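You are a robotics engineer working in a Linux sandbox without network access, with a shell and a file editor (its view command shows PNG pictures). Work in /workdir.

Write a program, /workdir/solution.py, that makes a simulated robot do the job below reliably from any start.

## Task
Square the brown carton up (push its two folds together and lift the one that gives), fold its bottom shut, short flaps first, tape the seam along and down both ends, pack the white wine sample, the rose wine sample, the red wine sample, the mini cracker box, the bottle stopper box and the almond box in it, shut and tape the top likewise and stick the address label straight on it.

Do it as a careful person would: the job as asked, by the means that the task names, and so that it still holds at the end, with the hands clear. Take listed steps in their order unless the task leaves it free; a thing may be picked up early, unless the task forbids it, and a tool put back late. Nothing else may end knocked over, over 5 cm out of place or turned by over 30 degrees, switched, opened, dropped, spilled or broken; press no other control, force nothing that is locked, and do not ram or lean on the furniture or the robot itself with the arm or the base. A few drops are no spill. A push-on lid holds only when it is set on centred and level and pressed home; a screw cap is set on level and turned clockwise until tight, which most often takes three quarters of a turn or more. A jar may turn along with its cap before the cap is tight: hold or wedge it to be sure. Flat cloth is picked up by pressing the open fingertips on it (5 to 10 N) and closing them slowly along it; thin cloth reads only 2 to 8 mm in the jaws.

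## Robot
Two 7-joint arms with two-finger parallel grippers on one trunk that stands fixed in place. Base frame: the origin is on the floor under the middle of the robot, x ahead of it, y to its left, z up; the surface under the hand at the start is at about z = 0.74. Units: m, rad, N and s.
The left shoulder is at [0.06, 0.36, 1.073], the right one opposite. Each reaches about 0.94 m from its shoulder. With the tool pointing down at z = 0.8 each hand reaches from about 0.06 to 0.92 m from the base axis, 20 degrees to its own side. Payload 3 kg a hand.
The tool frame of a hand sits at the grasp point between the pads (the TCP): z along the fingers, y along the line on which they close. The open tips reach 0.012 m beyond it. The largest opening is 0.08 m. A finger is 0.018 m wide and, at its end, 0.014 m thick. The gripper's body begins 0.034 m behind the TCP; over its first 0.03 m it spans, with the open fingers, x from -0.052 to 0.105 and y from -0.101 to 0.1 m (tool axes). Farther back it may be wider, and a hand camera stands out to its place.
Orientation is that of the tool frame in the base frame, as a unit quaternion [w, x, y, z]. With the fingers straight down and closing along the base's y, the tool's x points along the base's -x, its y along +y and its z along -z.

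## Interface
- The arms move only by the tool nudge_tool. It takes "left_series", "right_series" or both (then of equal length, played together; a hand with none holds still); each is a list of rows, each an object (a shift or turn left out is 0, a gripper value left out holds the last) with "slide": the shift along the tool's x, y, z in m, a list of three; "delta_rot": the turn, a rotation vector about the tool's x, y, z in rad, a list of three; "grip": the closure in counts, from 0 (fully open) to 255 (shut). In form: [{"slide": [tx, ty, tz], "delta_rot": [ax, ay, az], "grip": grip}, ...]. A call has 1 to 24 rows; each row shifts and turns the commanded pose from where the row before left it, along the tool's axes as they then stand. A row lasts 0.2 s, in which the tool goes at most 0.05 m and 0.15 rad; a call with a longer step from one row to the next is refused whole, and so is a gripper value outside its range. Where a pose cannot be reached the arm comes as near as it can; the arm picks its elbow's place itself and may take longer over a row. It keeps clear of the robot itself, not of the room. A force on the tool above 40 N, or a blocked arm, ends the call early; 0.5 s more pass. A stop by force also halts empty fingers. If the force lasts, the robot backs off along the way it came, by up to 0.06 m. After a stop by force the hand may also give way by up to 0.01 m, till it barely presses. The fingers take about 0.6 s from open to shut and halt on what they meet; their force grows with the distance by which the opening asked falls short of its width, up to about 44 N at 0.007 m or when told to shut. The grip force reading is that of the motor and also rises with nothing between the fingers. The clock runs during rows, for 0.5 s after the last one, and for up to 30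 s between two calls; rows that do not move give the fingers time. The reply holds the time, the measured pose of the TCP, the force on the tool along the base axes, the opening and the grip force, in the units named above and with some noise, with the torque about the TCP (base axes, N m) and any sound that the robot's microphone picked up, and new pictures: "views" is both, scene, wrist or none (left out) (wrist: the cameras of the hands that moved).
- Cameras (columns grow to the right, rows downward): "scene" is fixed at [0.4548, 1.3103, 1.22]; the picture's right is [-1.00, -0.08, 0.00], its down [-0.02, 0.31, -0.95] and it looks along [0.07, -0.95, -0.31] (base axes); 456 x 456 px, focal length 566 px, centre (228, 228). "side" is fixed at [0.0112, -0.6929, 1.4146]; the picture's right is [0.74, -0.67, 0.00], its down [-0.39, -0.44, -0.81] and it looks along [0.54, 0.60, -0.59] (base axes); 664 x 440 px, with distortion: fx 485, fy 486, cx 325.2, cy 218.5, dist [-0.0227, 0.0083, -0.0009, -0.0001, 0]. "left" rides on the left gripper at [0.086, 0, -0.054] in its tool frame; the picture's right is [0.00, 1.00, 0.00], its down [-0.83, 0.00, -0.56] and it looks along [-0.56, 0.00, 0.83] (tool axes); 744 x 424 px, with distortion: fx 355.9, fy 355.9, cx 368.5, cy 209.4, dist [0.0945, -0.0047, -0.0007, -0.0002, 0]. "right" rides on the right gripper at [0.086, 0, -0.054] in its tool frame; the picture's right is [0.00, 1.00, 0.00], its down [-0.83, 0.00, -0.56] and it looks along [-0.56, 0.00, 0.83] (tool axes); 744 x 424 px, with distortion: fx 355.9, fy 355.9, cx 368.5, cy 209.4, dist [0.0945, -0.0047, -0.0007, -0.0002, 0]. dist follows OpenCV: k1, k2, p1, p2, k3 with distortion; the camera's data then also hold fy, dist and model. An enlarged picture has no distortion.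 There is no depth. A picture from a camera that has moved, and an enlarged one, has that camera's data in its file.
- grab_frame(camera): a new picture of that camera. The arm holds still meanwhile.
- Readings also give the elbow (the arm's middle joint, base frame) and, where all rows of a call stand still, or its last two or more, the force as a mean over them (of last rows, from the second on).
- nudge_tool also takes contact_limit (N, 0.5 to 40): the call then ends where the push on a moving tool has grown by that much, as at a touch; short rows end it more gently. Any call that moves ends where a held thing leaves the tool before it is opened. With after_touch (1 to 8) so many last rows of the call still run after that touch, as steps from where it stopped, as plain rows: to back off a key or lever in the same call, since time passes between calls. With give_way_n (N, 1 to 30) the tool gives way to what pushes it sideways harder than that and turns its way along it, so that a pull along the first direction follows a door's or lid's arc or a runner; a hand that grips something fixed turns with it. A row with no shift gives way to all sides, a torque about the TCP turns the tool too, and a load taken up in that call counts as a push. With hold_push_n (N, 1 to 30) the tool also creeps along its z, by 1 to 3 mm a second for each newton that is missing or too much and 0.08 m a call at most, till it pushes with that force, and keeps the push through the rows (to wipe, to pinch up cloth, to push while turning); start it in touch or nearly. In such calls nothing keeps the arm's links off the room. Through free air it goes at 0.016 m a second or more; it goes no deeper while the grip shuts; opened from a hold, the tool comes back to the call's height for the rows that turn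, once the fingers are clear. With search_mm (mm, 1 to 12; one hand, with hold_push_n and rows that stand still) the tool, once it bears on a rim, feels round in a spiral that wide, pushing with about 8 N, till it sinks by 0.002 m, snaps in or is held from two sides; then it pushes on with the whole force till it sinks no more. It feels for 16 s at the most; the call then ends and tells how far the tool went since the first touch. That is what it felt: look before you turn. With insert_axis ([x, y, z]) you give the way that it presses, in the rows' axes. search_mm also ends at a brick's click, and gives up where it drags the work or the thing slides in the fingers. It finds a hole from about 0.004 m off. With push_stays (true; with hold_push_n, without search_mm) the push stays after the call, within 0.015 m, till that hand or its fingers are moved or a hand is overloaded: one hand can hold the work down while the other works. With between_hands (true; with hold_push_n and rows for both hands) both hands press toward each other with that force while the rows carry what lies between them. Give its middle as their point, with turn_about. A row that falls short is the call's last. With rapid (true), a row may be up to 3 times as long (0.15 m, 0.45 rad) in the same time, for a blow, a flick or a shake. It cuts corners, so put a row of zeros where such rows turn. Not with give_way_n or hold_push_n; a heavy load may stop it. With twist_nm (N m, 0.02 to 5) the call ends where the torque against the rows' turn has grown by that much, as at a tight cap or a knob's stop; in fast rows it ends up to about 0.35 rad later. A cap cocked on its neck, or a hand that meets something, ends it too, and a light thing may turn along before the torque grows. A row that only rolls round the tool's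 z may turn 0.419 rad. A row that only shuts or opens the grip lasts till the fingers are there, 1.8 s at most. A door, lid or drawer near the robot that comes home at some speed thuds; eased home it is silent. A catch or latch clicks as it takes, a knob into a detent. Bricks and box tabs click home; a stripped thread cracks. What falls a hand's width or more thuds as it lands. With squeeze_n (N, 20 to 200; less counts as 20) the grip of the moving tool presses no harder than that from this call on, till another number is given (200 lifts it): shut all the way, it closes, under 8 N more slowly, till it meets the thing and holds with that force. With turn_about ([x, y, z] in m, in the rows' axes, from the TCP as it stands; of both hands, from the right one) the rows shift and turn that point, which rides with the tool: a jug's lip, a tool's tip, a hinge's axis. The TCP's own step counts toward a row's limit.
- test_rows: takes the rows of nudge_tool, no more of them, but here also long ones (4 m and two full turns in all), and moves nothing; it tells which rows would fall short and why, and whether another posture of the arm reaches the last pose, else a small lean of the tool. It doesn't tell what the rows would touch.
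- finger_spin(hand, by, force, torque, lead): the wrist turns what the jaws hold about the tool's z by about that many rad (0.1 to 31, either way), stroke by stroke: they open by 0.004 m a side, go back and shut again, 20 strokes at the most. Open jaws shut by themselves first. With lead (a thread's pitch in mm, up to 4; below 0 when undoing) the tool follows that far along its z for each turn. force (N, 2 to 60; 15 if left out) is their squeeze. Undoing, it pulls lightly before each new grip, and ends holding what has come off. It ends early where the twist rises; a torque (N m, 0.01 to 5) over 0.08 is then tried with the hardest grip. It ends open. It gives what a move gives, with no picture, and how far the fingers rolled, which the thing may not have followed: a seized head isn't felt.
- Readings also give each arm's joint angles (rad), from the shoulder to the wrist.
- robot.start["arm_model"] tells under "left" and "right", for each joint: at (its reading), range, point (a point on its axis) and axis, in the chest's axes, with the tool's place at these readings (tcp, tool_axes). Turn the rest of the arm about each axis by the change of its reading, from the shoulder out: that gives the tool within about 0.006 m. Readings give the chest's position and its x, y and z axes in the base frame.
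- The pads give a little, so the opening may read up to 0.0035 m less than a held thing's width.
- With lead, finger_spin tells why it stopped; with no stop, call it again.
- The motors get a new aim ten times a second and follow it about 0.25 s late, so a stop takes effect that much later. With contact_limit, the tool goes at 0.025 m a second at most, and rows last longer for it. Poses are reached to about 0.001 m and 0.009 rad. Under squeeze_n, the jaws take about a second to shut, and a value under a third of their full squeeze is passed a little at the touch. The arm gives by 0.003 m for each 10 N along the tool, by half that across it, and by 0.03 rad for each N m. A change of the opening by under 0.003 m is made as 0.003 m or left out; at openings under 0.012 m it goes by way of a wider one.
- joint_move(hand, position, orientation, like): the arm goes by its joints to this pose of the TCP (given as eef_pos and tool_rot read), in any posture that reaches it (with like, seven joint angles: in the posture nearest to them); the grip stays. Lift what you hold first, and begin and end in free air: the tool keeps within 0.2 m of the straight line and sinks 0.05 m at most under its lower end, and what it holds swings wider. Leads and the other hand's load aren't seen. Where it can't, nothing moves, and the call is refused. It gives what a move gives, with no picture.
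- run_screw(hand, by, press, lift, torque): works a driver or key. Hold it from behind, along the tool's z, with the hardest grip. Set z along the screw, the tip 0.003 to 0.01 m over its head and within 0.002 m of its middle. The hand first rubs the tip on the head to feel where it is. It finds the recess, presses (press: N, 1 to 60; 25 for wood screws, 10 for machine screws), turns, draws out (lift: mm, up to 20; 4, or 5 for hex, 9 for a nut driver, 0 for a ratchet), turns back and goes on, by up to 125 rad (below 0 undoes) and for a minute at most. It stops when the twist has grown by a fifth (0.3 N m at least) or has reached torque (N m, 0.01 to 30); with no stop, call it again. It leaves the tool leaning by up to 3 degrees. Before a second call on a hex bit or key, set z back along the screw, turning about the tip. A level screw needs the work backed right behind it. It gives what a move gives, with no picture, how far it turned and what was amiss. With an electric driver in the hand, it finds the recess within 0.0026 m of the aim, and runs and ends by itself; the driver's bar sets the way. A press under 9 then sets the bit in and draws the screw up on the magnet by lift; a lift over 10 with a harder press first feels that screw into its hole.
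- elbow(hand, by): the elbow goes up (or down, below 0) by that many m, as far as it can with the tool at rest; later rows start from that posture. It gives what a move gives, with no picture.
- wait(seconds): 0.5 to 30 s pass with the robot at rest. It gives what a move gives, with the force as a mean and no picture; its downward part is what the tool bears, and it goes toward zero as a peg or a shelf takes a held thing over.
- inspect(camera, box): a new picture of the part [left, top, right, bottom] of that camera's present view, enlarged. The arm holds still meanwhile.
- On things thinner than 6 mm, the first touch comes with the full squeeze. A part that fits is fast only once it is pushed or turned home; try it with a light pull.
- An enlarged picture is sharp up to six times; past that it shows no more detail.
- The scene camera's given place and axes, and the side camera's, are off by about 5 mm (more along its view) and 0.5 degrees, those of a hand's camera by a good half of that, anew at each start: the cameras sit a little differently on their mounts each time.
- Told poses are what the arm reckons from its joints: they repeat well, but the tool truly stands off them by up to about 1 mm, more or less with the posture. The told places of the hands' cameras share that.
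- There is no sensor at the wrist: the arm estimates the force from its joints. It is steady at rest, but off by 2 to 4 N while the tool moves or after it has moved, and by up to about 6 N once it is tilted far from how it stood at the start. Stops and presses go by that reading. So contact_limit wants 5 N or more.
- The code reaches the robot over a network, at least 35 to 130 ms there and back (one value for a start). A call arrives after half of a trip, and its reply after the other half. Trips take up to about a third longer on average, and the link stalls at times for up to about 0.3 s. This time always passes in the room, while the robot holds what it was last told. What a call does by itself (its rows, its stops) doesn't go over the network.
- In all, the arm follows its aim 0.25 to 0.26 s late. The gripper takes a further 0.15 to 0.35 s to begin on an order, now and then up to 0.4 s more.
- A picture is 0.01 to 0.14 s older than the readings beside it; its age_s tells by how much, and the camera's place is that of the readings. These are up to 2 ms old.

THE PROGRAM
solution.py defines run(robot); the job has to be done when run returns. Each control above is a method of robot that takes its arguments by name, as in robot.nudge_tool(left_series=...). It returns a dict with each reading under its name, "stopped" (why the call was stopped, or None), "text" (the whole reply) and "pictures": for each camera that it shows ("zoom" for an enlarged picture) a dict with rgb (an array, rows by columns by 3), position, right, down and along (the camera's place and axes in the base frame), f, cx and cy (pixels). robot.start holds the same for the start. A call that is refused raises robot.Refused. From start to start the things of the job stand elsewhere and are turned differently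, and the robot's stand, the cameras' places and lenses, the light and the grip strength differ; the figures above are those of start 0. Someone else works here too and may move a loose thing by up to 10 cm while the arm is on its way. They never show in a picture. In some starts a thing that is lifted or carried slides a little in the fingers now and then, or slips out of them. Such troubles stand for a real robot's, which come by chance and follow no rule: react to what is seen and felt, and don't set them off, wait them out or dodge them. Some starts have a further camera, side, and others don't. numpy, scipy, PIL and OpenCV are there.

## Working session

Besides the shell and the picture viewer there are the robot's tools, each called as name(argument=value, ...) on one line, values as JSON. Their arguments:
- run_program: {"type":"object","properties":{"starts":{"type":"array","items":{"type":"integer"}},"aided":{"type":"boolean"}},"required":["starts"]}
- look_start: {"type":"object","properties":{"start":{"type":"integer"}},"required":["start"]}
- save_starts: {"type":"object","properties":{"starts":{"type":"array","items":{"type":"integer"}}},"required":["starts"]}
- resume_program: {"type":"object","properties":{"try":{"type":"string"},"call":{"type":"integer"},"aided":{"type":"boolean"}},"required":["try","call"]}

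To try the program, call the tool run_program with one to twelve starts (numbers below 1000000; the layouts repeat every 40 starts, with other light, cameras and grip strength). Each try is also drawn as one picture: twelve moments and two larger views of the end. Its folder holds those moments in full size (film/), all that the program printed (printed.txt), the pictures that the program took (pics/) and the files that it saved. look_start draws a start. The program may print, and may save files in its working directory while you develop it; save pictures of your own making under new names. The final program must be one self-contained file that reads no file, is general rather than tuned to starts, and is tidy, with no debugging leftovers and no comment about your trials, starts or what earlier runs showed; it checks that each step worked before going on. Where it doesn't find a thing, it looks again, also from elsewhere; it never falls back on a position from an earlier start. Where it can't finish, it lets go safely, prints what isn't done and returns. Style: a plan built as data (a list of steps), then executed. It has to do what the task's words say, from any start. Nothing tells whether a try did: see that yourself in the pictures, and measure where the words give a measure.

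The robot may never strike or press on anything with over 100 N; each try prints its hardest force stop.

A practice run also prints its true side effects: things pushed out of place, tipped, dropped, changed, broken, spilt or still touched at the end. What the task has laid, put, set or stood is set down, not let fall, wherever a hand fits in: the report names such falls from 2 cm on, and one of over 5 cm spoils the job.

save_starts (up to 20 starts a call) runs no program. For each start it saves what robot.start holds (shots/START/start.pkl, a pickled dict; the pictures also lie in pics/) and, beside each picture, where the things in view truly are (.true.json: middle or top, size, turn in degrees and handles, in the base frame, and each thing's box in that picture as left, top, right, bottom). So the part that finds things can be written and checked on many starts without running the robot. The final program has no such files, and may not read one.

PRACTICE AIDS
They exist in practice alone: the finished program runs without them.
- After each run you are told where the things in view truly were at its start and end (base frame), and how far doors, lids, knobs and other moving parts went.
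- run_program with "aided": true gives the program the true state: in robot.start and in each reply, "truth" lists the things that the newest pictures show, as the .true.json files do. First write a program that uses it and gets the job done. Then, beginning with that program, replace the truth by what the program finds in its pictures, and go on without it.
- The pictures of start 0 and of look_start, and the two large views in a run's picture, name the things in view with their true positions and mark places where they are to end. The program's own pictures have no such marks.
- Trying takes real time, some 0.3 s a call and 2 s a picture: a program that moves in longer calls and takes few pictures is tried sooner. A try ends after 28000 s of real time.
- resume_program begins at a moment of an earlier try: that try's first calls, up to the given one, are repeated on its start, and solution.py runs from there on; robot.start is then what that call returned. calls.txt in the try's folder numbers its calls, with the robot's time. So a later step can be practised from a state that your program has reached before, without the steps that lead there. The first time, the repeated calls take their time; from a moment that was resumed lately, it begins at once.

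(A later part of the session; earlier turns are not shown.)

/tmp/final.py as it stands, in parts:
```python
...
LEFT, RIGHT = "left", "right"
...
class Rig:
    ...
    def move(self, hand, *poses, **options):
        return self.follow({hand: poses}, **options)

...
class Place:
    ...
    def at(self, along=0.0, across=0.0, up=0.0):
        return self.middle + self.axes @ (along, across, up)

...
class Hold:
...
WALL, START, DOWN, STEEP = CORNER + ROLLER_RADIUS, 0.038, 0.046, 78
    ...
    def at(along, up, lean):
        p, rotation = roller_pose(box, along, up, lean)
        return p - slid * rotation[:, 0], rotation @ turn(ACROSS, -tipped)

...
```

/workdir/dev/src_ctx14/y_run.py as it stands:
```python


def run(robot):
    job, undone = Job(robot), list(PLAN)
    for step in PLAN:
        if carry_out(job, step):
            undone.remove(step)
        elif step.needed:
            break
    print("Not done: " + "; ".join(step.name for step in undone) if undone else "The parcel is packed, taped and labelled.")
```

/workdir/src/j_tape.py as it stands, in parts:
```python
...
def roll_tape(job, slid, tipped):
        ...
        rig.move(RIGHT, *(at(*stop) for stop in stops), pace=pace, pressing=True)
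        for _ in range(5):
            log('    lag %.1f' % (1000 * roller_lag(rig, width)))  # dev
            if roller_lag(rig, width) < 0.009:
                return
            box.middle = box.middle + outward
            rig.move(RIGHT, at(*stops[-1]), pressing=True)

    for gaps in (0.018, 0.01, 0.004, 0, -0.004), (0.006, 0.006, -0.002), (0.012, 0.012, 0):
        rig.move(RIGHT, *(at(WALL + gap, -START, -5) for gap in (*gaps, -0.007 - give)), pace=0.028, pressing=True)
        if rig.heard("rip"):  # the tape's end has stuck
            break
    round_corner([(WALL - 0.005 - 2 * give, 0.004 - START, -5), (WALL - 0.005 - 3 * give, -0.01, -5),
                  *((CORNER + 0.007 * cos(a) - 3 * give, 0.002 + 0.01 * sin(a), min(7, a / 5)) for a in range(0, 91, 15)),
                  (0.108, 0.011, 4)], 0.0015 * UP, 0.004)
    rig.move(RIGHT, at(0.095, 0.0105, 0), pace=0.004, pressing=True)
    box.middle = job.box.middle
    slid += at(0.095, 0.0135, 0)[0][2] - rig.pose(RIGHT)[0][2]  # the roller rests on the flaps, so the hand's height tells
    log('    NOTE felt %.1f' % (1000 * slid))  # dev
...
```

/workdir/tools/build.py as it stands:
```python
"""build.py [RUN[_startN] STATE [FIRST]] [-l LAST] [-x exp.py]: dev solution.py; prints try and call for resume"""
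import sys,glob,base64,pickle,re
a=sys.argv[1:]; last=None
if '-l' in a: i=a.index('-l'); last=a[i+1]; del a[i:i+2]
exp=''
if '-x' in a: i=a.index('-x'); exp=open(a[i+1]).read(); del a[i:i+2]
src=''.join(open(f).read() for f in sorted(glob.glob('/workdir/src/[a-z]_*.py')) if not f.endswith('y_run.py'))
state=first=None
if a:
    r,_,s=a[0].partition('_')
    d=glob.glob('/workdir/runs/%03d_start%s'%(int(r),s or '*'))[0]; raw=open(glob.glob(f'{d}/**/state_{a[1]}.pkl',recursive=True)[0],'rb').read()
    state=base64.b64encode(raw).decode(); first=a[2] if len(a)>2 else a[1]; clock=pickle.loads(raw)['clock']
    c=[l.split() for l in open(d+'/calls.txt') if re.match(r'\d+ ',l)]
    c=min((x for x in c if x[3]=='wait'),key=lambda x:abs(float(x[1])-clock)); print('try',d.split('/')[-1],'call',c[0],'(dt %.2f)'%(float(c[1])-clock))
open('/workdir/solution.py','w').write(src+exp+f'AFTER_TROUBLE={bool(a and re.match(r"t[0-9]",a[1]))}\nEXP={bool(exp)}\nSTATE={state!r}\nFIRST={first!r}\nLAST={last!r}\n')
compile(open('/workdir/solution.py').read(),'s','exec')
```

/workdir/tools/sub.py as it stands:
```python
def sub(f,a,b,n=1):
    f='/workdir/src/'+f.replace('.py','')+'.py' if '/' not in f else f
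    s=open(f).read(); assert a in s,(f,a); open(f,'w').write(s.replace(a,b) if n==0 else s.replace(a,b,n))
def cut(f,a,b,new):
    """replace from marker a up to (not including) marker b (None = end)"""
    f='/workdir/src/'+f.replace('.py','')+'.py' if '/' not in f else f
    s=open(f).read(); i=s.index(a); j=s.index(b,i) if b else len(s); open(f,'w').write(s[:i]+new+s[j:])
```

```bash
cd /workdir && grep -E '^X|handle|CRASH|TROUB' runs/104*/log.txt
```

```text
    handle 0.2 [-4.3 -1.   1.  11.8  1.2] 0.54 [ 2. -2.  9.]
    handle 0.7 [-3.2  1.1  0.3 10.  -0.4] 0.68 [ 3. -1.  8.]
    handle 1.2 [-2.6  1.7  1.3 -0.8 -0.6] 0.90 [-1. -1.  1.]
X squeeze 21.1 0.022
X -5 (0.004, 0, -0.004, -0.01) False False [ 4.2 -1.  -0.2] [ 0.6215 -2.9944  0.5085] 0.0223 left [ 0.2 -1.4 13.3]
    handle 1.5 [-2.8  0.7  0.7 -1.  -1.4] 0.82 [-1.  0.  1.]
X (np.float64(0.0014999999999999944), np.float64(-1.0337890073925535))
X 7 (0.004, 0, -0.004, -0.01) False False [ 4.7 -0.3  0.3] [-0.2825 -3.3898  0.3955] 0.0223 left [ 0.1 -1.4 13.3]
    handle 0.7 [-5.7  0.9  2.2 -0.4 -1.1] 0.86 [-1.  0. -0.]
X (np.float64(0.0007499999999999937), np.float64(-0.4399090803433956))
X -5 (0.004, -0.004, -0.012, -0.02) True False [ 4.3 -0.4  0.9] [ 0.5085 -3.8983  0.452 ] 0.0234 left [-0.1 -1.2 13.3]
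    handle 0.2 [-8.5  1.6  2.7 -0.4 -4.7] 0.85 [-1.  2.  1.]
X (np.float64(0.0002499999999999933), np.float64(-0.3972895084992595))
X 7 (0.004, -0.004, -0.012, -0.02) False False [ 4.4 -0.1 -0.8] [ 0.904  -4.2373 -0.2825] 0.023 left [-0.2 -1.2 13.3]
    handle -1.5 [-8.2  1.7  1.5 -1.4 -4.1] 0.88 [-4.  2. -0.]
X (np.float64(-0.0015000000000000083), np.float64(-1.3860904163672882))
```

```bash
cd /workdir && python3 - <<'P'
exec(open('tools/sub.py').read())
sub('j_tape','''    for gaps in (0.018, 0.01, 0.004, 0, -0.004), (0.006, 0.006, -0.002), (0.012, 0.012, 0):
        rig.move(RIGHT, *(at(WALL + gap, -START, -5) for gap in (*gaps, -0.007 - give)), pace=0.028, pressing=True)
''','''    for presses in [0.007 + give], [0.012, 0.02], [0.014, 0.025]:
        rig.move(RIGHT, *(at(WALL - press, -START, -5) for press in (-0.018, -0.01, -0.004, 0, 0.004, *presses)),
                 pace=0.028, pressing=True)
''')
P
python3 tools/final.py /tmp/final.py; python3 tools/build.py
```

```text
undefined []
unused []
unused in peel_label {'above'}
unused in swung {'comfort'}
2352 lines; 51 over 120; longest 142
```

run_program(starts=[88,3,101,103,104,106,107,109,89,98,92,105], aided=true)

```text
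start 88: the program ran to its end; ended at 1146 s after 559 calls; force stops 0; side effects: none; picture: runs/105_start88/film.png
truly, at the start (base frame, m): brown carton middle [0.523, 0.191, 0.742], turned -55.0 degrees; white wine sample middle [0.365, 0.31, 0.758], turned 90.0 degrees; brown carton inside top [0.487, 0.165, 0.828], turned -55.0 degrees; rose wine sample middle [0.336, 0.483, 0.758], turned 66.0 degrees; red wine sample middle [0.486, 0.579, 0.758], turned -79.0 degrees; mini cracker box middle [0.472, 0.442, 0.757], turned 86.0 degrees; bottle stopper box middle [0.749, 0.255, 0.756], turned -120.0 degrees; almond box middle [0.67, 0.506, 0.755], turned -95.0 degrees; address label middle [0.537, -0.383, 0.815], turned -62.0 degrees; brown carton back bottom flap middle [0.544, -0.003, 0.752], turned to 0.0 degrees (shut 90.0, open 0.0); brown carton right bottom flap middle [0.567, -0.029, 0.745], turned to -0.0 degrees (shut 90.0, open 0.0); brown carton front bottom flap middle [0.446, 0.137, 0.742], turned to 0.0 degrees (shut 90.0, open 0.0); brown carton back wall middle [0.621, 0.051, 0.752], turned to 178.0 degrees (shut 90.0, open 0.0); brown carton left bottom flap middle [0.429, 0.168, 0.749], turned to 0.0 degrees (shut 90.0, open 0.0); brown carton left wall middle [0.503, 0.219, 0.749], turned to 2.0 degrees (shut 90.0, open 0.0); brown carton left top flap middle [0.577, 0.271, 0.749], turned to 0.0 degrees (shut 90.0, open 0.0)
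truly, at the end (base frame, m): brown carton middle [0.528, 0.255, 0.792], turned -1.0 degrees; white wine sample middle [0.625, 0.151, 0.765], turned -88.0 degrees; brown carton inside top [0.527, 0.168, 0.748], turned -1.0 degrees; rose wine sample middle [0.43, 0.15, 0.765], turned -91.0 degrees; red wine sample middle [0.589, 0.152, 0.765], turned 92.0 degrees; mini cracker box middle [0.469, 0.151, 0.764], turned -91.0 degrees; almond box middle [0.529, 0.152, 0.79], turned 89.0 degrees; address label middle [0.533, 0.126, 0.845], turned -90.0 degrees; label feeder middle [0.56, -0.37, 0.777], turned -62.0 degrees; brown carton front top flap middle [0.528, 0.211, 0.843], turned to 90.0 degrees (shut 90.0, open 0.0); brown carton left top flap middle [0.449, 0.169, 0.839], turned to 89.7 degrees (shut 90.0, open 0.0)
truly, parts that move: brown carton back bottom flap turns from 90 (shut) to 0 (open) degrees: 0 at the start, -2.7 to 90.2 on the way, 90 at the end; brown carton right bottom flap turns from 90 (shut) to 0 (open) degrees: -0 at the start, -0.1 to 120.2 on the way, 89.7 at the end; brown carton front bottom flap turns from 90 (shut) to 0 (open) degrees: 0 at the start, -1.4 to 90.3 on the way, 90 at the end; brown carton back wall turns from 90 (shut) to 0 (open) degrees: 178 at the start, 45.8 to 178 on the way, 90.2 at the end; brown carton left bottom flap turns from 90 (shut) to 0 (open) degrees: 0 at the start, 0 to 120.5 on the way, 89.7 at the end; brown carton left wall turns from 90 (shut) to 0 (open) degrees: 2 at the start, 2 to 111.8 on the way, 89.8 at the end; brown carton left top flap turns from 90 (shut) to 0 (open) degrees: 0 at the start, -1.5 to 120.2 on the way, 89.7 at the end; brown carton back top flap turns from 90 (shut) to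 0 (open) degrees: 0 at the start, 0 to 90.3 on the way, 89.9 at the end

start 3: the program ran to its end; ended at 1064 s after 542 calls; force stops 0; side effects: none; picture: runs/105_start3/film.png
truly, at the start (base frame, m): brown carton middle [0.574, 0.198, 0.742], turned -85.0 degrees; white wine sample middle [0.407, 0.44, 0.758], turned -103.0 degrees; brown carton inside top [0.529, 0.195, 0.828], turned -85.0 degrees; rose wine sample middle [0.773, 0.521, 0.758], turned 79.0 degrees; red wine sample middle [0.584, 0.409, 0.758], turned 122.0 degrees; mini cracker box middle [0.739, 0.39, 0.757], turned 109.0 degrees; bottle stopper box middle [0.624, 0.545, 0.756], turned -175.0 degrees; almond box middle [0.81, 0.28, 0.755], turned -96.0 degrees; address label middle [0.654, -0.342, 0.815], turned -85.0 degrees; brown carton back bottom flap middle [0.494, 0.021, 0.752], turned to 0.0 degrees (shut 90.0, open 0.0); brown carton right bottom flap middle [0.501, -0.013, 0.745], turned to -0.0 degrees (shut 90.0, open 0.0); brown carton back wall middle [0.588, 0.029, 0.752], turned to 178.0 degrees (shut 90.0, open 0.0); brown carton front bottom flap middle [0.48, 0.191, 0.742], turned to 0.0 degrees (shut 90.0, open 0.0); brown carton back top flap middle [0.681, 0.037, 0.752], turned to 0.0 degrees (shut 90.0, open 0.0); brown carton left bottom flap middle [0.481, 0.226, 0.749], turned to 0.0 degrees (shut 90.0, open 0.0); brown carton left wall middle [0.571, 0.233, 0.749], turned to 2.0 degrees (shut 90.0, open 0.0)
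truly, at the end (base frame, m): brown carton middle [0.529, 0.295, 0.792], turned -2.0 degrees; white wine sample middle [0.624, 0.184, 0.765], turned 89.0 degrees; brown carton inside top [0.526, 0.209, 0.748], turned -2.0 degrees; rose wine sample middle [0.429, 0.191, 0.765], turned -91.0 degrees; red wine sample middle [0.588, 0.188, 0.765], turned 89.0 degrees; mini cracker box middle [0.468, 0.191, 0.764], turned 89.0 degrees; bottle stopper box middle [0.53, 0.189, 0.759], turned 88.0 degrees; almond box middle [0.527, 0.19, 0.79], turned 88.0 degrees; address label middle [0.532, 0.166, 0.845], turned -89.0 degrees; brown carton front top flap middle [0.528, 0.252, 0.843], turned to 90.2 degrees (shut 90.0, open 0.0); brown carton left top flap middle [0.448, 0.211, 0.839], turned to 89.9 degrees (shut 90.0, open 0.0); brown carton left wall middle [0.405, 0.212, 0.792], turned to 89.7 degrees (shut 90.0, open 0.0); brown carton back top flap middle [0.526, 0.165, 0.843], turned to 90.1 degrees (shut 90.0, open 0.0); brown carton right top flap middle [0.605, 0.206, 0.839], turned to 89.9 degrees (shut 90.0, open 0.0)
truly, parts that move: brown carton back bottom flap turns from 90 (shut) to 0 (open) degrees: 0 at the start, -2.8 to 90.3 on the way, 90 at the end; brown carton right bottom flap turns from 90 (shut) to 0 (open) degrees: -0 at the start, -0 to 119.5 on the way, 89.7 at the end; brown carton back wall turns from 90 (shut) to 0 (open) degrees: 178 at the start, 45 to 178 on the way, 90.3 at the end; brown carton front bottom flap turns from 90 (shut) to 0 (open) degrees: 0 at the start, -1.5 to 90.3 on the way, 90 at the end; brown carton back top flap turns from 90 (shut) to 0 (open) degrees: 0 at the start, -0.3 to 90.2 on the way, 90.1 at the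 end; brown carton left bottom flap turns from 90 (shut) to 0 (open) degrees: 0 at the start, 0 to 120.3 on the way, 89.7 at the end; brown carton left wall turns from 90 (shut) to 0 (open) degrees: 2 at the start, 2 to 135 on the way, 89.7 at the end; brown carton left top flap turns from 90 (shut) to 0 (open) degrees: 0 at the start, -1.5 to 119.8 on the way, 89.9 at the end

start 101: the program ran to its end; ended at 1220 s after 639 calls; force stops 0; side effects: none; picture: runs/105_start101/film.png
truly, at the start (base frame, m): brown carton middle [0.604, 0.14, 0.742], turned -77.0 degrees; white wine sample middle [0.575, 0.358, 0.758], turned -30.0 degrees; brown carton inside top [0.561, 0.13, 0.828], turned -77.0 degrees; rose wine sample middle [0.721, 0.336, 0.758], turned -23.0 degrees; red wine sample middle [0.856, 0.233, 0.758], turned -39.0 degrees; mini cracker box middle [0.846, 0.517, 0.757], turned -146.0 degrees; bottle stopper box middle [0.537, 0.453, 0.756], turned 19.0 degrees; almond box middle [0.69, 0.509, 0.755], turned 139.0 degrees; address label middle [0.681, -0.409, 0.815], turned -90.0 degrees; brown carton back bottom flap middle [0.552, -0.047, 0.752], turned to 0.0 degrees (shut 90.0, open 0.0); brown carton right bottom flap middle [0.564, -0.08, 0.745], turned to -0.0 degrees (shut 90.0, open 0.0); brown carton back wall middle [0.644, -0.025, 0.752], turned to 178.0 degrees (shut 90.0, open 0.0); brown carton front bottom flap middle [0.513, 0.119, 0.742], turned to 0.0 degrees (shut 90.0, open 0.0); brown carton left bottom flap middle [0.508, 0.154, 0.749], turned to 0.0 degrees (shut 90.0, open 0.0); brown carton left wall middle [0.596, 0.175, 0.749], turned to 2.0 degrees (shut 90.0, open 0.0); brown carton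 left top flap middle [0.683, 0.195, 0.749], turned to 0.0 degrees (shut 90.0, open 0.0)
truly, at the end (base frame, m): brown carton middle [0.617, 0.242, 0.792], turned -8.0 degrees; white wine sample middle [0.697, 0.124, 0.765], turned -96.0 degrees; brown carton inside top [0.605, 0.156, 0.748], turned -8.0 degrees; rose wine sample middle [0.504, 0.151, 0.765], turned -98.0 degrees; red wine sample middle [0.662, 0.129, 0.765], turned -96.0 degrees; mini cracker box middle [0.543, 0.145, 0.764], turned -97.0 degrees; bottle stopper box middle [0.605, 0.138, 0.759], turned -98.0 degrees; almond box middle [0.603, 0.138, 0.79], turned 83.0 degrees; address label middle [0.605, 0.113, 0.845], turned -97.0 degrees; brown carton left top flap middle [0.528, 0.167, 0.839], turned to 89.9 degrees (shut 90.0, open 0.0); brown carton front top flap middle [0.611, 0.199, 0.843], turned to 90.2 degrees (shut 90.0, open 0.0)
truly, parts that move: brown carton back bottom flap turns from 90 (shut) to 0 (open) degrees: 0 at the start, -2.7 to 90.3 on the way, 90 at the end; brown carton right bottom flap turns from 90 (shut) to 0 (open) degrees: -0 at the start, -0 to 118.6 on the way, 89.7 at the end; brown carton back wall turns from 90 (shut) to 0 (open) degrees: 178 at the start, 45 to 178 on the way, 90.1 at the end; brown carton front bottom flap turns from 90 (shut) to 0 (open) degrees: 0 at the start, -1.5 to 90.3 on the way, 90 at the end; brown carton left bottom flap turns from 90 (shut) to 0 (open) degrees: 0 at the start, 0 to 119.7 on the way, 89.7 at the end; brown carton left wall turns from 90 (shut) to 0 (open) degrees: 2 at the start, 2 to 135 on the way, 89.9 at the end; brown carton left top flap turns from 90 (shut) to 0 (open) degrees: 0 at the start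, -1.5 to 120.7 on the way, 89.9 at the end; brown carton back top flap turns from 90 (shut) to 0 (open) degrees: 0 at the start, -1.3 to 90.3 on the way, 90.2 at the end
fold the top shut: stopped in row 2 (left hand): the arm was blocked (hand on something outside); the commanded pose is now the measured one
fold the top shut: stopped in row 16 (left hand): the arm was blocked (hand on something outside); the commanded pose is now the measured one
fold the top shut: stopped in row 16 (left hand): the arm was blocked (hand on something outside); the commanded pose is now the measured one

start 103: the program ran to its end; ended at 1023 s after 520 calls; force stops 0; side effects: none; picture: runs/105_start103/film.png
truly, at the start (base frame, m): brown carton middle [0.469, 0.124, 0.742], turned -75.0 degrees; white wine sample middle [0.455, 0.308, 0.758], turned 18.0 degrees; brown carton inside top [0.426, 0.112, 0.828], turned -75.0 degrees; rose wine sample middle [0.529, 0.456, 0.758], turned 132.0 degrees; red wine sample middle [0.729, 0.253, 0.758], turned -144.0 degrees; mini cracker box middle [0.382, 0.459, 0.757], turned -34.0 degrees; bottle stopper box middle [0.637, 0.439, 0.756], turned 94.0 degrees; almond box middle [0.7, 0.35, 0.755], turned -103.0 degrees; address label middle [0.563, -0.432, 0.815], turned -61.0 degrees; brown carton back wall middle [0.513, -0.04, 0.752], turned to 178.0 degrees (shut 90.0, open 0.0); brown carton back bottom flap middle [0.423, -0.065, 0.752], turned to 0.0 degrees (shut 90.0, open 0.0); brown carton right wall middle [0.523, -0.074, 0.745], turned to 2.0 degrees (shut 90.0, open 0.0); brown carton back top flap middle [0.604, -0.016, 0.752], turned to 0.0 degrees (shut 90.0, open 0.0); brown carton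 right bottom flap middle [0.436, -0.098, 0.745], turned to -0.0 degrees (shut 90.0, open 0.0); brown carton right top flap middle [0.609, -0.051, 0.745], turned to -0.0 degrees (shut 90.0, open 0.0); brown carton left wall middle [0.46, 0.158, 0.749], turned to 2.0 degrees (shut 90.0, open 0.0)
truly, at the end (base frame, m): brown carton middle [0.529, 0.252, 0.792], turned -1.0 degrees; white wine sample middle [0.625, 0.142, 0.765], turned -91.0 degrees; brown carton inside top [0.528, 0.165, 0.748], turned -1.0 degrees; rose wine sample middle [0.43, 0.147, 0.765], turned 89.0 degrees; red wine sample middle [0.589, 0.143, 0.765], turned 89.0 degrees; mini cracker box middle [0.469, 0.146, 0.764], turned -91.0 degrees; bottle stopper box middle [0.529, 0.145, 0.759], turned -91.0 degrees; almond box middle [0.528, 0.145, 0.79], turned -91.0 degrees; address label middle [0.536, 0.121, 0.845], turned -89.0 degrees; label feeder middle [0.586, -0.419, 0.777], turned -61.0 degrees; brown carton front top flap middle [0.529, 0.208, 0.843], turned to 90.2 degrees (shut 90.0, open 0.0); brown carton left top flap middle [0.449, 0.166, 0.839], turned to 89.9 degrees (shut 90.0, open 0.0)
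truly, parts that move: brown carton back wall turns from 90 (shut) to 0 (open) degrees: 178 at the start, 45 to 178 on the way, 90.2 at the end; brown carton back bottom flap turns from 90 (shut) to 0 (open) degrees: 0 at the start, -2.8 to 90.3 on the way, 90 at the end; brown carton right wall turns from 90 (shut) to 0 (open) degrees: 2 at the start, 2 to 135 on the way, 89.8 at the end; brown carton back top flap turns from 90 (shut) to 0 (open) degrees: 0 at the start, 0 to 90.3 on the way, 90.2 at the end; brown carton right bottom flap turns from 90 (shut) to 0 (open) degrees: -0 at the start, -0 to 119.4 on the way, 89.7 at the end; brown carton right top flap turns from 90 (shut) to 0 (open) degrees: -0 at the start, -0 to 120.4 on the way, 89.9 at the end; brown carton left wall turns from 90 (shut) to 0 (open) degrees: 2 at the start, 2 to 113.3 on the way, 89.8 at the end; brown carton left top flap turns from 90 (shut) to 0 (open) degrees: 0 at the start, -1.4 to 119.5 on the way, 89.9 at the end

start 104: the program ran to its end; ended at 1130 s after 573 calls; force stops 0; side effects: none; picture: runs/105_start104/film.png
truly, at the start (base frame, m): brown carton middle [0.501, 0.283, 0.742], turned -71.0 degrees; white wine sample middle [0.548, 0.573, 0.758], turned -106.0 degrees; brown carton inside top [0.458, 0.269, 0.828], turned -71.0 degrees; rose wine sample middle [0.416, 0.652, 0.758], turned -88.0 degrees; red wine sample middle [0.719, 0.354, 0.758], turned 94.0 degrees; mini cracker box middle [0.654, 0.475, 0.757], turned -171.0 degrees; bottle stopper box middle [0.755, 0.5, 0.756], turned 86.0 degrees; almond box middle [0.358, 0.516, 0.755], turned -35.0 degrees; address label middle [0.573, -0.251, 0.815], turned -96.0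 degrees; brown carton back bottom flap middle [0.467, 0.092, 0.752], turned to 0.0 degrees (shut 90.0, open 0.0); brown carton right bottom flap middle [0.482, 0.06, 0.745], turned to -0.0 degrees (shut 90.0, open 0.0); brown carton back wall middle [0.556, 0.122, 0.752], turned to 178.0 degrees (shut 90.0, open 0.0); brown carton right wall middle [0.567, 0.089, 0.745], turned to 2.0 degrees (shut 90.0, open 0.0); brown carton back top flap middle [0.645, 0.153, 0.752], turned to 0.0 degrees (shut 90.0, open 0.0); red tape gun middle [0.636, -0.045, 0.769], turned 12.0 degrees; brown carton front bottom flap middle [0.412, 0.253, 0.742], turned to 0.0 degrees (shut 90.0, open 0.0)
truly, at the end (base frame, m): brown carton middle [0.501, 0.31, 0.792], turned 4.0 degrees; white wine sample middle [0.605, 0.211, 0.765], turned 94.0 degrees; brown carton inside top [0.507, 0.224, 0.748], turned 4.0 degrees; rose wine sample middle [0.409, 0.198, 0.765], turned 94.0 degrees; red wine sample middle [0.57, 0.207, 0.765], turned -86.0 degrees; mini cracker box middle [0.448, 0.201, 0.764], turned 94.0 degrees; bottle stopper box middle [0.511, 0.205, 0.759], turned -86.0 degrees; almond box middle [0.508, 0.206, 0.79], turned -86.0 degrees; address label middle [0.517, 0.182, 0.845], turned -84.0 degrees; brown carton front top flap middle [0.504, 0.267, 0.843], turned to 90.2 degrees (shut 90.0, open 0.0); brown carton left top flap middle [0.428, 0.218, 0.839], turned to 89.9 degrees (shut 90.0, open 0.0); brown carton right top flap middle [0.585, 0.229, 0.839], turned to 89.9 degrees (shut 90.0, open 0.0); brown carton back top flap middle [0.51, 0.18, 0.843], turned to 90.2 degrees (shut 90.0, open 0.0); brown carton left wall middle [0.385, 0.215, 0.792], turned to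 89.9 degrees (shut 90.0, open 0.0)
truly, parts that move: brown carton back bottom flap turns from 90 (shut) to 0 (open) degrees: 0 at the start, -2.8 to 90.3 on the way, 90 at the end; brown carton right bottom flap turns from 90 (shut) to 0 (open) degrees: -0 at the start, -0 to 119.3 on the way, 89.7 at the end; brown carton back wall turns from 90 (shut) to 0 (open) degrees: 178 at the start, 45 to 178 on the way, 90.1 at the end; brown carton right wall turns from 90 (shut) to 0 (open) degrees: 2 at the start, 2 to 135 on the way, 89.9 at the end; brown carton back top flap turns from 90 (shut) to 0 (open) degrees: 0 at the start, 0 to 90.3 on the way, 90.2 at the end; brown carton front bottom flap turns from 90 (shut) to 0 (open) degrees: 0 at the start, -1.5 to 90.3 on the way, 90 at the end; brown carton left wall turns from 90 (shut) to 0 (open) degrees: 2 at the start, 2 to 111.8 on the way, 89.9 at the end; brown carton left bottom flap turns from 90 (shut) to 0 (open) degrees: 0 at the start, 0 to 120.2 on the way, 89.7 at the end

start 106: the program ran to its end; ended at 1110 s after 589 calls; force stops 0; side effects: none; picture: runs/105_start106/film.png
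truly, at the start (base frame, m): brown carton middle [0.562, 0.106, 0.742], turned -83.0 degrees; white wine sample middle [0.537, 0.508, 0.758], turned -75.0 degrees; brown carton inside top [0.518, 0.101, 0.828], turned -83.0 degrees; rose wine sample middle [0.773, 0.346, 0.758], turned -88.0 degrees; red wine sample middle [0.821, 0.036, 0.758], turned -115.0 degrees; mini cracker box middle [0.483, 0.377, 0.757], turned -174.0 degrees; bottle stopper box middle [0.599, 0.316, 0.756], turned -96.0 degrees; almond box middle [0.674, 0.493, 0.755], turned -118.0 degrees; address label middle [0.732, -0.449, 0.815], turned -63.0 degrees; brown carton back bottom flap middle [0.49, -0.074, 0.752], turned to 0.0 degrees (shut 90.0, open 0.0); brown carton right bottom flap middle [0.498, -0.108, 0.745], turned to -0.0 degrees (shut 90.0, open 0.0); brown carton back wall middle [0.583, -0.063, 0.752], turned to 178.0 degrees (shut 90.0, open 0.0); brown carton right wall middle [0.587, -0.098, 0.745], turned to 2.0 degrees (shut 90.0, open 0.0); brown carton back top flap middle [0.676, -0.051, 0.752], turned to 0.0 degrees (shut 90.0, open 0.0); brown carton right top flap middle [0.676, -0.087, 0.745], turned to -0.0 degrees (shut 90.0, open 0.0); brown carton front bottom flap middle [0.469, 0.095, 0.742], turned to 0.0 degrees (shut 90.0, open 0.0)
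truly, at the end (base frame, m): brown carton middle [0.57, 0.25, 0.792], turned -1.0 degrees; white wine sample middle [0.664, 0.14, 0.765], turned 89.0 degrees; brown carton inside top [0.568, 0.163, 0.748], turned -1.0 degrees; rose wine sample middle [0.469, 0.145, 0.765], turned 88.0 degrees; red wine sample middle [0.628, 0.143, 0.765], turned -91.0 degrees; mini cracker box middle [0.509, 0.144, 0.764], turned 88.0 degrees; bottle stopper box middle [0.57, 0.145, 0.759], turned -91.0 degrees; address label middle [0.577, 0.118, 0.845], turned -91.0 degrees; brown carton front top flap middle [0.569, 0.207, 0.843], turned to 90.2 degrees (shut 90.0, open 0.0); brown carton left top flap middle [0.489, 0.165, 0.839], turned to 89.9 degrees (shut 90.0, open 0.0)
truly, parts that move: brown carton back bottom flap turns from 90 (shut) to 0 (open) degrees: 0 at the start, -2.7 to 90.3 on the way, 90 at the end; brown carton right bottom flap turns from 90 (shut) to 0 (open) degrees: -0 at the start, -0 to 120.7 on the way, 89.7 at the end; brown carton back wall turns from 90 (shut) to 0 (open) degrees: 178 at the start, 45.5 to 178 on the way, 90.2 at the end; brown carton right wall turns from 90 (shut) to 0 (open) degrees: 2 at the start, 2 to 134.5 on the way, 89.8 at the end; brown carton back top flap turns from 90 (shut) to 0 (open) degrees: 0 at the start, -0.1 to 90.3 on the way, 90.2 at the end; brown carton right top flap turns from 90 (shut) to 0 (open) degrees: -0 at the start, -0 to 120.6 on the way, 89.9 at the end; brown carton front bottom flap turns from 90 (shut) to 0 (open) degrees: 0 at the start, -1.5 to 90.3 on the way, 90 at the end; brown carton left wall turns from 90 (shut) to 0 (open) degrees: 2 at the start, 2 to 112.7 on the way, 89.8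 at the end
pack the red wine sample: stopped in row 10 (left hand): the held thing left the tool; the commanded pose is now the measured one
tape the top: stopped in row 6 (right hand): the held thing left the tool; the commanded pose is now the measured one

start 107: the program ran to its end; ended at 1340 s after 708 calls; force stops 0; side effects: none; picture: runs/105_start107/film.png
truly, at the start (base frame, m): brown carton middle [0.604, 0.0, 0.742], turned -104.0 degrees; white wine sample middle [0.601, 0.374, 0.758], turned 34.0 degrees; brown carton inside top [0.56, 0.011, 0.828], turned -104.0 degrees; rose wine sample middle [0.642, 0.18, 0.758], turned -119.0 degrees; red wine sample middle [0.851, -0.031, 0.758], turned -148.0 degrees; mini cracker box middle [0.54, 0.281, 0.757], turned 22.0 degrees; bottle stopper box middle [0.734, 0.285, 0.756], turned 115.0 degrees; almond box middle [0.789, 0.146, 0.755], turned 14.0 degrees; address label middle [0.508, -0.537, 0.815], turned -104.0 degrees; brown carton back bottom flap middle [0.472, -0.142, 0.752], turned to 0.0 degrees (shut 90.0, open 0.0); brown carton right bottom flap middle [0.467, -0.177, 0.745], turned to -0.0 degrees (shut 90.0, open 0.0); brown carton back wall middle [0.563, -0.165, 0.752], turned to 178.0 degrees (shut 90.0, open 0.0); brown carton back top flap middle [0.654, -0.187, 0.752], turned to 0.0 degrees (shut 90.0, open 0.0); red tape gun middle [0.529, -0.383, 0.769], turned -14.0 degrees; brown carton front bottom flap middle [0.512, 0.023, 0.742], turned to 0.0 degrees (shut 90.0, open 0.0); brown carton left bottom flap middle [0.525, 0.056, 0.749], turned to 0.0 degrees (shut 90.0, open 0.0)
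truly, at the end (base frame, m): brown carton middle [0.608, 0.224, 0.792], turned -13.0 degrees; white wine sample middle [0.678, 0.096, 0.765], turned -103.0 degrees; brown carton inside top [0.588, 0.14, 0.748], turned -13.0 degrees; rose wine sample middle [0.488, 0.142, 0.765], turned 76.0 degrees; red wine sample middle [0.643, 0.105, 0.765], turned 77.0 degrees; mini cracker box middle [0.526, 0.134, 0.764], turned 76.0 degrees; bottle stopper box middle [0.585, 0.117, 0.759], turned 77.0 degrees; almond box middle [0.583, 0.12, 0.79], turned -103.0 degrees; address label middle [0.585, 0.099, 0.845], turned -103.0 degrees; label feeder middle [0.533, -0.544, 0.777], turned -104.0 degrees; red tape gun middle [0.532, -0.384, 0.769], turned -14.0 degrees; brown carton left top flap middle [0.511, 0.158, 0.839], turned to 89.8 degrees (shut 90.0, open 0.0); brown carton front top flap middle [0.598, 0.182, 0.843], turned to 90.1 degrees (shut 90.0, open 0.0)
truly, parts that move: brown carton back bottom flap turns from 90 (shut) to 0 (open) degrees: 0 at the start, -2.9 to 90.1 on the way, 90 at the end; brown carton right bottom flap turns from 90 (shut) to 0 (open) degrees: -0 at the start, -0 to 119.1 on the way, 89.7 at the end; brown carton back wall turns from 90 (shut) to 0 (open) degrees: 178 at the start, 45.4 to 178 on the way, 90.2 at the end; brown carton back top flap turns from 90 (shut) to 0 (open) degrees: 0 at the start, 0 to 90.2 on the way, 90.1 at the end; brown carton front bottom flap turns from 90 (shut) to 0 (open) degrees: 0 at the start, -1.4 to 90.1 on the way, 90 at the end; brown carton left bottom flap turns from 90 (shut) to 0 (open) degrees: 0 at the start, 0 to 120.9 on the way, 89.7 at the end; brown carton right wall turns from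 90 (shut) to 0 (open) degrees: 2 at the start, 2 to 134.6 on the way, 89.8 at the end; brown carton right top flap turns from 90 (shut) to 0 (open) degrees: -0 at the start, -0 to 120.1 on the way, 89.8 at the end
make room: the red wine sample was not caught
tape the top: the tape gun has slid in the hand

start 109: the program ran to its end; ended at 1101 s after 557 calls; force stops 0; side effects: none; picture: runs/105_start109/film.png
truly, at the start (base frame, m): brown carton middle [0.566, 0.17, 0.742], turned 25.0 degrees; white wine sample middle [0.48, 0.389, 0.758], turned 180.0 degrees; brown carton inside top [0.585, 0.13, 0.828], turned 25.0 degrees; rose wine sample middle [0.375, 0.556, 0.758], turned 11.0 degrees; red wine sample middle [0.635, 0.408, 0.758], turned 7.0 degrees; mini cracker box middle [0.41, 0.471, 0.757], turned 6.0 degrees; bottle stopper box middle [0.601, 0.518, 0.756], turned -30.0 degrees; almond box middle [0.739, 0.479, 0.755], turned 2.0 degrees; address label middle [0.753, -0.302, 0.815], turned -104.0 degrees; brown carton front top flap middle [0.527, 0.255, 0.742], turned to 0.0 degrees (shut 90.0, open 0.0); brown carton left top flap middle [0.496, 0.237, 0.749], turned to 0.0 degrees (shut 90.0, open 0.0); brown carton back top flap middle [0.68, 0.327, 0.752], turned to 0.0 degrees (shut 90.0, open 0.0); brown carton right top flap middle [0.714, 0.339, 0.745], turned to -0.0 degrees (shut 90.0, open 0.0); brown carton left bottom flap middle [0.573, 0.074, 0.749], turned to 0.0 degrees (shut 90.0, open 0.0); brown carton left wall middle [0.535, 0.155, 0.749], turned to 2.0 degrees (shut 90.0, open 0.0); brown carton front bottom flap middle [0.606, 0.085, 0.742], turned to 0.0 degrees (shut 90.0, open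 0.0)
truly, at the end (base frame, m): brown carton middle [0.549, 0.287, 0.792], turned -1.0 degrees; white wine sample middle [0.646, 0.178, 0.765], turned 89.0 degrees; brown carton inside top [0.548, 0.201, 0.748], turned -1.0 degrees; rose wine sample middle [0.449, 0.184, 0.765], turned -91.0 degrees; red wine sample middle [0.61, 0.181, 0.765], turned -91.0 degrees; mini cracker box middle [0.488, 0.183, 0.764], turned -91.0 degrees; bottle stopper box middle [0.551, 0.184, 0.759], turned -91.0 degrees; almond box middle [0.549, 0.182, 0.79], turned -91.0 degrees; address label middle [0.555, 0.157, 0.845], turned -90.0 degrees; brown carton front top flap middle [0.549, 0.244, 0.843], turned to 90.2 degrees (shut 90.0, open 0.0); brown carton left top flap middle [0.47, 0.202, 0.839], turned to 89.9 degrees (shut 90.0, open 0.0); brown carton left wall middle [0.426, 0.202, 0.792], turned to 89.9 degrees (shut 90.0, open 0.0); brown carton back top flap middle [0.548, 0.157, 0.843], turned to 90.1 degrees (shut 90.0, open 0.0); brown carton right top flap middle [0.627, 0.199, 0.839], turned to 89.9 degrees (shut 90.0, open 0.0)
truly, parts that move: brown carton front top flap turns from 90 (shut) to 0 (open) degrees: 0 at the start, -1 to 90.3 on the way, 90.2 at the end; brown carton left top flap turns from 90 (shut) to 0 (open) degrees: 0 at the start, -1.5 to 118.9 on the way, 89.9 at the end; brown carton back top flap turns from 90 (shut) to 0 (open) degrees: 0 at the start, 0 to 90.2 on the way, 90.1 at the end; brown carton right top flap turns from 90 (shut) to 0 (open) degrees: -0 at the start, -0.1 to 119.5 on the way, 89.9 at the end; brown carton left bottom flap turns from 90 (shut) to 0 (open) degrees: 0 at the start, 0 to 120.8 on the way, 89.7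 at the end; brown carton left wall turns from 90 (shut) to 0 (open) degrees: 2 at the start, 2 to 113.3 on the way, 89.9 at the end; brown carton front bottom flap turns from 90 (shut) to 0 (open) degrees: 0 at the start, -1.5 to 90.3 on the way, 90 at the end; brown carton back wall turns from 90 (shut) to 0 (open) degrees: 178 at the start, 45 to 178 on the way, 90.1 at the end

start 89: the program ran to its end; ended at 1061 s after 546 calls; force stops 0; side effects: none; picture: runs/105_start89/film.png
truly, at the start (base frame, m): brown carton middle [0.528, 0.136, 0.742], turned 7.0 degrees; white wine sample middle [0.4, 0.369, 0.758], turned -16.0 degrees; brown carton inside top [0.534, 0.091, 0.828], turned 7.0 degrees; rose wine sample middle [0.321, 0.309, 0.758], turned -77.0 degrees; red wine sample middle [0.682, 0.426, 0.758], turned 26.0 degrees; mini cracker box middle [0.432, 0.499, 0.757], turned 139.0 degrees; bottle stopper box middle [0.525, 0.414, 0.756], turned -51.0 degrees; almond box middle [0.625, 0.523, 0.755], turned -81.0 degrees; address label middle [0.758, -0.316, 0.815], turned -82.0 degrees; brown carton left bottom flap middle [0.504, 0.042, 0.749], turned to 0.0 degrees (shut 90.0, open 0.0); brown carton front bottom flap middle [0.54, 0.043, 0.742], turned to 0.0 degrees (shut 90.0, open 0.0); brown carton left wall middle [0.494, 0.131, 0.749], turned to 2.0 degrees (shut 90.0, open 0.0); brown carton left top flap middle [0.483, 0.221, 0.749], turned to 0.0 degrees (shut 90.0, open 0.0); brown carton front top flap middle [0.517, 0.229, 0.742], turned to 0.0 degrees (shut 90.0, open 0.0); brown carton back bottom flap middle [0.708, 0.063, 0.752], turned to 0.0 degrees (shut 90.0, open 0.0); brown carton back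 wall middle [0.697, 0.156, 0.752], turned to 178.0 degrees (shut 90.0, open 0.0)
truly, at the end (base frame, m): brown carton middle [0.535, 0.285, 0.792], turned -2.0 degrees; white wine sample middle [0.629, 0.177, 0.765], turned -91.0 degrees; brown carton inside top [0.532, 0.199, 0.748], turned -2.0 degrees; rose wine sample middle [0.433, 0.18, 0.765], turned 88.0 degrees; red wine sample middle [0.593, 0.178, 0.765], turned -91.0 degrees; mini cracker box middle [0.472, 0.182, 0.764], turned 88.0 degrees; bottle stopper box middle [0.534, 0.179, 0.759], turned -92.0 degrees; almond box middle [0.532, 0.181, 0.79], turned 88.0 degrees; address label middle [0.537, 0.157, 0.845], turned -91.0 degrees; brown carton front top flap middle [0.534, 0.242, 0.843], turned to 90.1 degrees (shut 90.0, open 0.0); brown carton left top flap middle [0.454, 0.201, 0.839], turned to 89.8 degrees (shut 90.0, open 0.0); brown carton left wall middle [0.411, 0.202, 0.792], turned to 89.9 degrees (shut 90.0, open 0.0); brown carton back top flap middle [0.531, 0.155, 0.843], turned to 90.0 degrees (shut 90.0, open 0.0); brown carton right top flap middle [0.611, 0.196, 0.839], turned to 89.8 degrees (shut 90.0, open 0.0)
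truly, parts that move: brown carton left bottom flap turns from 90 (shut) to 0 (open) degrees: 0 at the start, 0 to 121.1 on the way, 89.7 at the end; brown carton front bottom flap turns from 90 (shut) to 0 (open) degrees: 0 at the start, -1.5 to 90.2 on the way, 90 at the end; brown carton left wall turns from 90 (shut) to 0 (open) degrees: 2 at the start, 2 to 113.2 on the way, 89.9 at the end; brown carton left top flap turns from 90 (shut) to 0 (open) degrees: 0 at the start, 0 to 119.6 on the way, 89.8 at the end; brown carton front top flap turns from 90 (shut) to 0 (open) degrees: 0 at the start, -1.5 to 90.1 on the way, 90.1 at the end; brown carton back bottom flap turns from 90 (shut) to 0 (open) degrees: 0 at the start, -2.8 to 90.1 on the way, 90 at the end; brown carton back wall turns from 90 (shut) to 0 (open) degrees: 178 at the start, 45 to 178 on the way, 90.1 at the end; brown carton back top flap turns from 90 (shut) to 0 (open) degrees: 0 at the start, 0 to 90.1 on the way, 90 at the end

start 98: the program ran to its end; ended at 1108 s after 582 calls; force stops 0; side effects: none; picture: runs/105_start98/film.png
truly, at the start (base frame, m): brown carton middle [0.561, 0.073, 0.742], turned -80.0 degrees; white wine sample middle [0.515, 0.255, 0.758], turned 168.0 degrees; brown carton inside top [0.518, 0.066, 0.828], turned -80.0 degrees; rose wine sample middle [0.797, 0.03, 0.758], turned -12.0 degrees; red wine sample middle [0.754, 0.193, 0.758], turned -116.0 degrees; mini cracker box middle [0.545, 0.393, 0.757], turned 21.0 degrees; bottle stopper box middle [0.789, 0.359, 0.756], turned -11.0 degrees; almond box middle [0.855, 0.271, 0.755], turned -54.0 degrees; address label middle [0.658, -0.566, 0.815], turned -108.0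 degrees; brown carton back wall middle [0.591, -0.094, 0.752], turned to 178.0 degrees (shut 90.0, open 0.0); brown carton back bottom flap middle [0.498, -0.11, 0.752], turned to 0.0 degrees (shut 90.0, open 0.0); brown carton back top flap middle [0.683, -0.078, 0.752], turned to 0.0 degrees (shut 90.0, open 0.0); red tape gun middle [0.661, -0.376, 0.769], turned -11.0 degrees; brown carton left top flap middle [0.644, 0.123, 0.749], turned to 0.0 degrees (shut 90.0, open 0.0); brown carton left wall middle [0.555, 0.108, 0.749], turned to 2.0 degrees (shut 90.0, open 0.0); brown carton front top flap middle [0.654, 0.089, 0.742], turned to 0.0 degrees (shut 90.0, open 0.0)
truly, at the end (base frame, m): brown carton middle [0.57, 0.228, 0.792], turned -1.0 degrees; white wine sample middle [0.666, 0.12, 0.765], turned -91.0 degrees; brown carton inside top [0.568, 0.141, 0.748], turned -1.0 degrees; rose wine sample middle [0.469, 0.123, 0.765], turned -91.0 degrees; red wine sample middle [0.63, 0.122, 0.765], turned 89.0 degrees; mini cracker box middle [0.508, 0.126, 0.764], turned -91.0 degrees; bottle stopper box middle [0.571, 0.121, 0.759], turned 89.0 degrees; almond box middle [0.569, 0.124, 0.79], turned -91.0 degrees; address label middle [0.572, 0.099, 0.845], turned -90.0 degrees; brown carton front top flap middle [0.569, 0.185, 0.843], turned to 90.2 degrees (shut 90.0, open 0.0); brown carton left top flap middle [0.489, 0.143, 0.839], turned to 89.9 degrees (shut 90.0, open 0.0)
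truly, parts that move: brown carton back wall turns from 90 (shut) to 0 (open) degrees: 178 at the start, 45.3 to 178 on the way, 90.1 at the end; brown carton back bottom flap turns from 90 (shut) to 0 (open) degrees: 0 at the start, -2.8 to 90.2 on the way, 90 at the end; brown carton back top flap turns from 90 (shut) to 0 (open) degrees: 0 at the start, 0 to 90.3 on the way, 90.2 at the end; brown carton left top flap turns from 90 (shut) to 0 (open) degrees: 0 at the start, -1.5 to 119.2 on the way, 89.9 at the end; brown carton left wall turns from 90 (shut) to 0 (open) degrees: 2 at the start, 2 to 134.7 on the way, 89.9 at the end; brown carton front top flap turns from 90 (shut) to 0 (open) degrees: 0 at the start, -1.4 to 90.3 on the way, 90.2 at the end; brown carton front bottom flap turns from 90 (shut) to 0 (open) degrees: 0 at the start, -1.5 to 90.2 on the way, 90 at the end; brown carton right wall turns from 90 (shut) to 0 (open) degrees: 2 at the start, 2 to 89.9 on the way, 89.9 at the end

start 92: the program ran to its end; ended at 1186 s after 609 calls; force stops 0; side effects: none; picture: runs/105_start92/film.png
truly, at the start (base frame, m): brown carton middle [0.576, -0.108, 0.742], turned 36.0 degrees; white wine sample middle [0.45, 0.222, 0.758], turned 32.0 degrees; brown carton inside top [0.602, -0.144, 0.828], turned 36.0 degrees; rose wine sample middle [0.638, 0.168, 0.758], turned 15.0 degrees; red wine sample middle [0.487, 0.447, 0.758], turned -178.0 degrees; mini cracker box middle [0.471, 0.326, 0.757], turned 137.0 degrees; bottle stopper box middle [0.475, 0.136, 0.756], turned -169.0 degrees; almond box middle [0.582, 0.255, 0.755], turned -163.0 degrees; address label middle [0.599, -0.545, 0.815], turned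 -54.0 degrees; brown carton left bottom flap middle [0.6, -0.201, 0.749], turned to 0.0 degrees (shut 90.0, open 0.0); brown carton left wall middle [0.547, -0.129, 0.749], turned to 2.0 degrees (shut 90.0, open 0.0); brown carton front bottom flap middle [0.631, -0.184, 0.742], turned to 0.0 degrees (shut 90.0, open 0.0); red tape gun middle [0.619, -0.336, 0.769], turned -11.0 degrees; brown carton left top flap middle [0.494, -0.056, 0.749], turned to 0.0 degrees (shut 90.0, open 0.0); brown carton front top flap middle [0.52, -0.032, 0.742], turned to 0.0 degrees (shut 90.0, open 0.0); brown carton back bottom flap middle [0.768, -0.084, 0.752], turned to 0.0 degrees (shut 90.0, open 0.0)
truly, at the end (base frame, m): brown carton middle [0.526, 0.247, 0.792], turned -1.0 degrees; white wine sample middle [0.622, 0.139, 0.765], turned -91.0 degrees; brown carton inside top [0.524, 0.161, 0.748], turned -1.0 degrees; rose wine sample middle [0.426, 0.142, 0.765], turned -92.0 degrees; red wine sample middle [0.586, 0.141, 0.765], turned 89.0 degrees; mini cracker box middle [0.465, 0.144, 0.764], turned 88.0 degrees; bottle stopper box middle [0.528, 0.14, 0.759], turned 89.0 degrees; almond box middle [0.525, 0.142, 0.79], turned 89.0 degrees; address label middle [0.535, 0.119, 0.845], turned -91.0 degrees; brown carton front top flap middle [0.525, 0.204, 0.843], turned to 90.1 degrees (shut 90.0, open 0.0); label feeder middle [0.62, -0.53, 0.777], turned -54.0 degrees; brown carton left top flap middle [0.446, 0.162, 0.839], turned to 89.9 degrees (shut 90.0, open 0.0)
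truly, parts that move: brown carton left bottom flap turns from 90 (shut) to 0 (open) degrees: 0 at the start, 0 to 121.7 on the way, 89.7 at the end; brown carton left wall turns from 90 (shut) to 0 (open) degrees: 2 at the start, 2 to 112.8 on the way, 89.7 at the end; brown carton front bottom flap turns from 90 (shut) to 0 (open) degrees: 0 at the start, -1.5 to 90.3 on the way, 90 at the end; brown carton left top flap turns from 90 (shut) to 0 (open) degrees: 0 at the start, -1.5 to 119.4 on the way, 89.9 at the end; brown carton front top flap turns from 90 (shut) to 0 (open) degrees: 0 at the start, -1 to 90.2 on the way, 90.1 at the end; brown carton back bottom flap turns from 90 (shut) to 0 (open) degrees: 0 at the start, -2.8 to 90.3 on the way, 90 at the end; brown carton back top flap turns from 90 (shut) to 0 (open) degrees: 0 at the start, -0.1 to 90.1 on the way, 90 at the end; brown carton right top flap turns from 90 (shut) to 0 (open) degrees: -0 at the start, -0.1 to 121.1 on the way, 89.9 at the end

start 105: the program ran to its end; ended at 1196 s after 595 calls; force stops 0; side effects: none; picture: runs/105_start105/film.png
truly, at the start (base frame, m): brown carton middle [0.607, -0.066, 0.742], turned -97.0 degrees; white wine sample middle [0.54, 0.101, 0.758], turned -17.0 degrees; brown carton inside top [0.563, -0.061, 0.828], turned -97.0 degrees; rose wine sample middle [0.849, 0.259, 0.758], turned -9.0 degrees; red wine sample middle [0.805, -0.175, 0.758], turned 164.0 degrees; mini cracker box middle [0.688, 0.286, 0.757], turned -72.0 degrees; bottle stopper box middle [0.76, 0.26, 0.756], turned 82.0 degrees; almond box middle [0.839, 0.16, 0.755], turned -3.0 degrees; address label middle [0.576, -0.612, 0.815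], turned -97.0 degrees; brown carton back bottom flap middle [0.493, -0.224, 0.752], turned to 0.0 degrees (shut 90.0, open 0.0); brown carton right bottom flap middle [0.493, -0.259, 0.745], turned to -0.0 degrees (shut 90.0, open 0.0); brown carton back wall middle [0.587, -0.235, 0.752], turned to 178.0 degrees (shut 90.0, open 0.0); brown carton front bottom flap middle [0.514, -0.055, 0.742], turned to 0.0 degrees (shut 90.0, open 0.0); brown carton back top flap middle [0.68, -0.246, 0.752], turned to 0.0 degrees (shut 90.0, open 0.0); brown carton left bottom flap middle [0.522, -0.021, 0.749], turned to 0.0 degrees (shut 90.0, open 0.0); red tape gun middle [0.578, -0.456, 0.769], turned -7.0 degrees
truly, at the end (base frame, m): brown carton middle [0.593, 0.212, 0.792], turned -5.0 degrees; white wine sample middle [0.68, 0.096, 0.765], turned 85.0 degrees; brown carton inside top [0.585, 0.126, 0.748], turned -5.0 degrees; rose wine sample middle [0.486, 0.116, 0.765], turned -96.0 degrees; red wine sample middle [0.645, 0.102, 0.765], turned 85.0 degrees; mini cracker box middle [0.525, 0.112, 0.764], turned -96.0 degrees; bottle stopper box middle [0.585, 0.105, 0.759], turned -95.0 degrees; almond box middle [0.584, 0.107, 0.79], turned -96.0 degrees; address label middle [0.589, 0.084, 0.845], turned -94.0 degrees; red tape gun middle [0.58, -0.455, 0.769], turned -7.0 degrees; label feeder middle [0.602, -0.615, 0.777], turned -97.0 degrees; brown carton front top flap middle [0.589, 0.169, 0.843], turned to 90.2 degrees (shut 90.0, open 0.0)
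truly, parts that move: brown carton back bottom flap turns from 90 (shut) to 0 (open) degrees: 0 at the start, -2.8 to 90.3 on the way, 90 at the end; brown carton right bottom flap turns from 90 (shut) to 0 (open) degrees: -0 at the start, -0 to 117.5 on the way, 89.7 at the end; brown carton back wall turns from 90 (shut) to 0 (open) degrees: 178 at the start, 45.8 to 178 on the way, 90.1 at the end; brown carton front bottom flap turns from 90 (shut) to 0 (open) degrees: 0 at the start, -1.4 to 90.1 on the way, 90 at the end; brown carton back top flap turns from 90 (shut) to 0 (open) degrees: 0 at the start, -0.2 to 90.3 on the way, 90.2 at the end; brown carton left bottom flap turns from 90 (shut) to 0 (open) degrees: 0 at the start, 0 to 120.5 on the way, 89.7 at the end; brown carton right top flap turns from 90 (shut) to 0 (open) degrees: -0 at the start, -0 to 120.6 on the way, 89.9 at the end; brown carton right wall turns from 90 (shut) to 0 (open) degrees: 2 at the start, 2 to 134.2 on the way, 89.9 at the end
```

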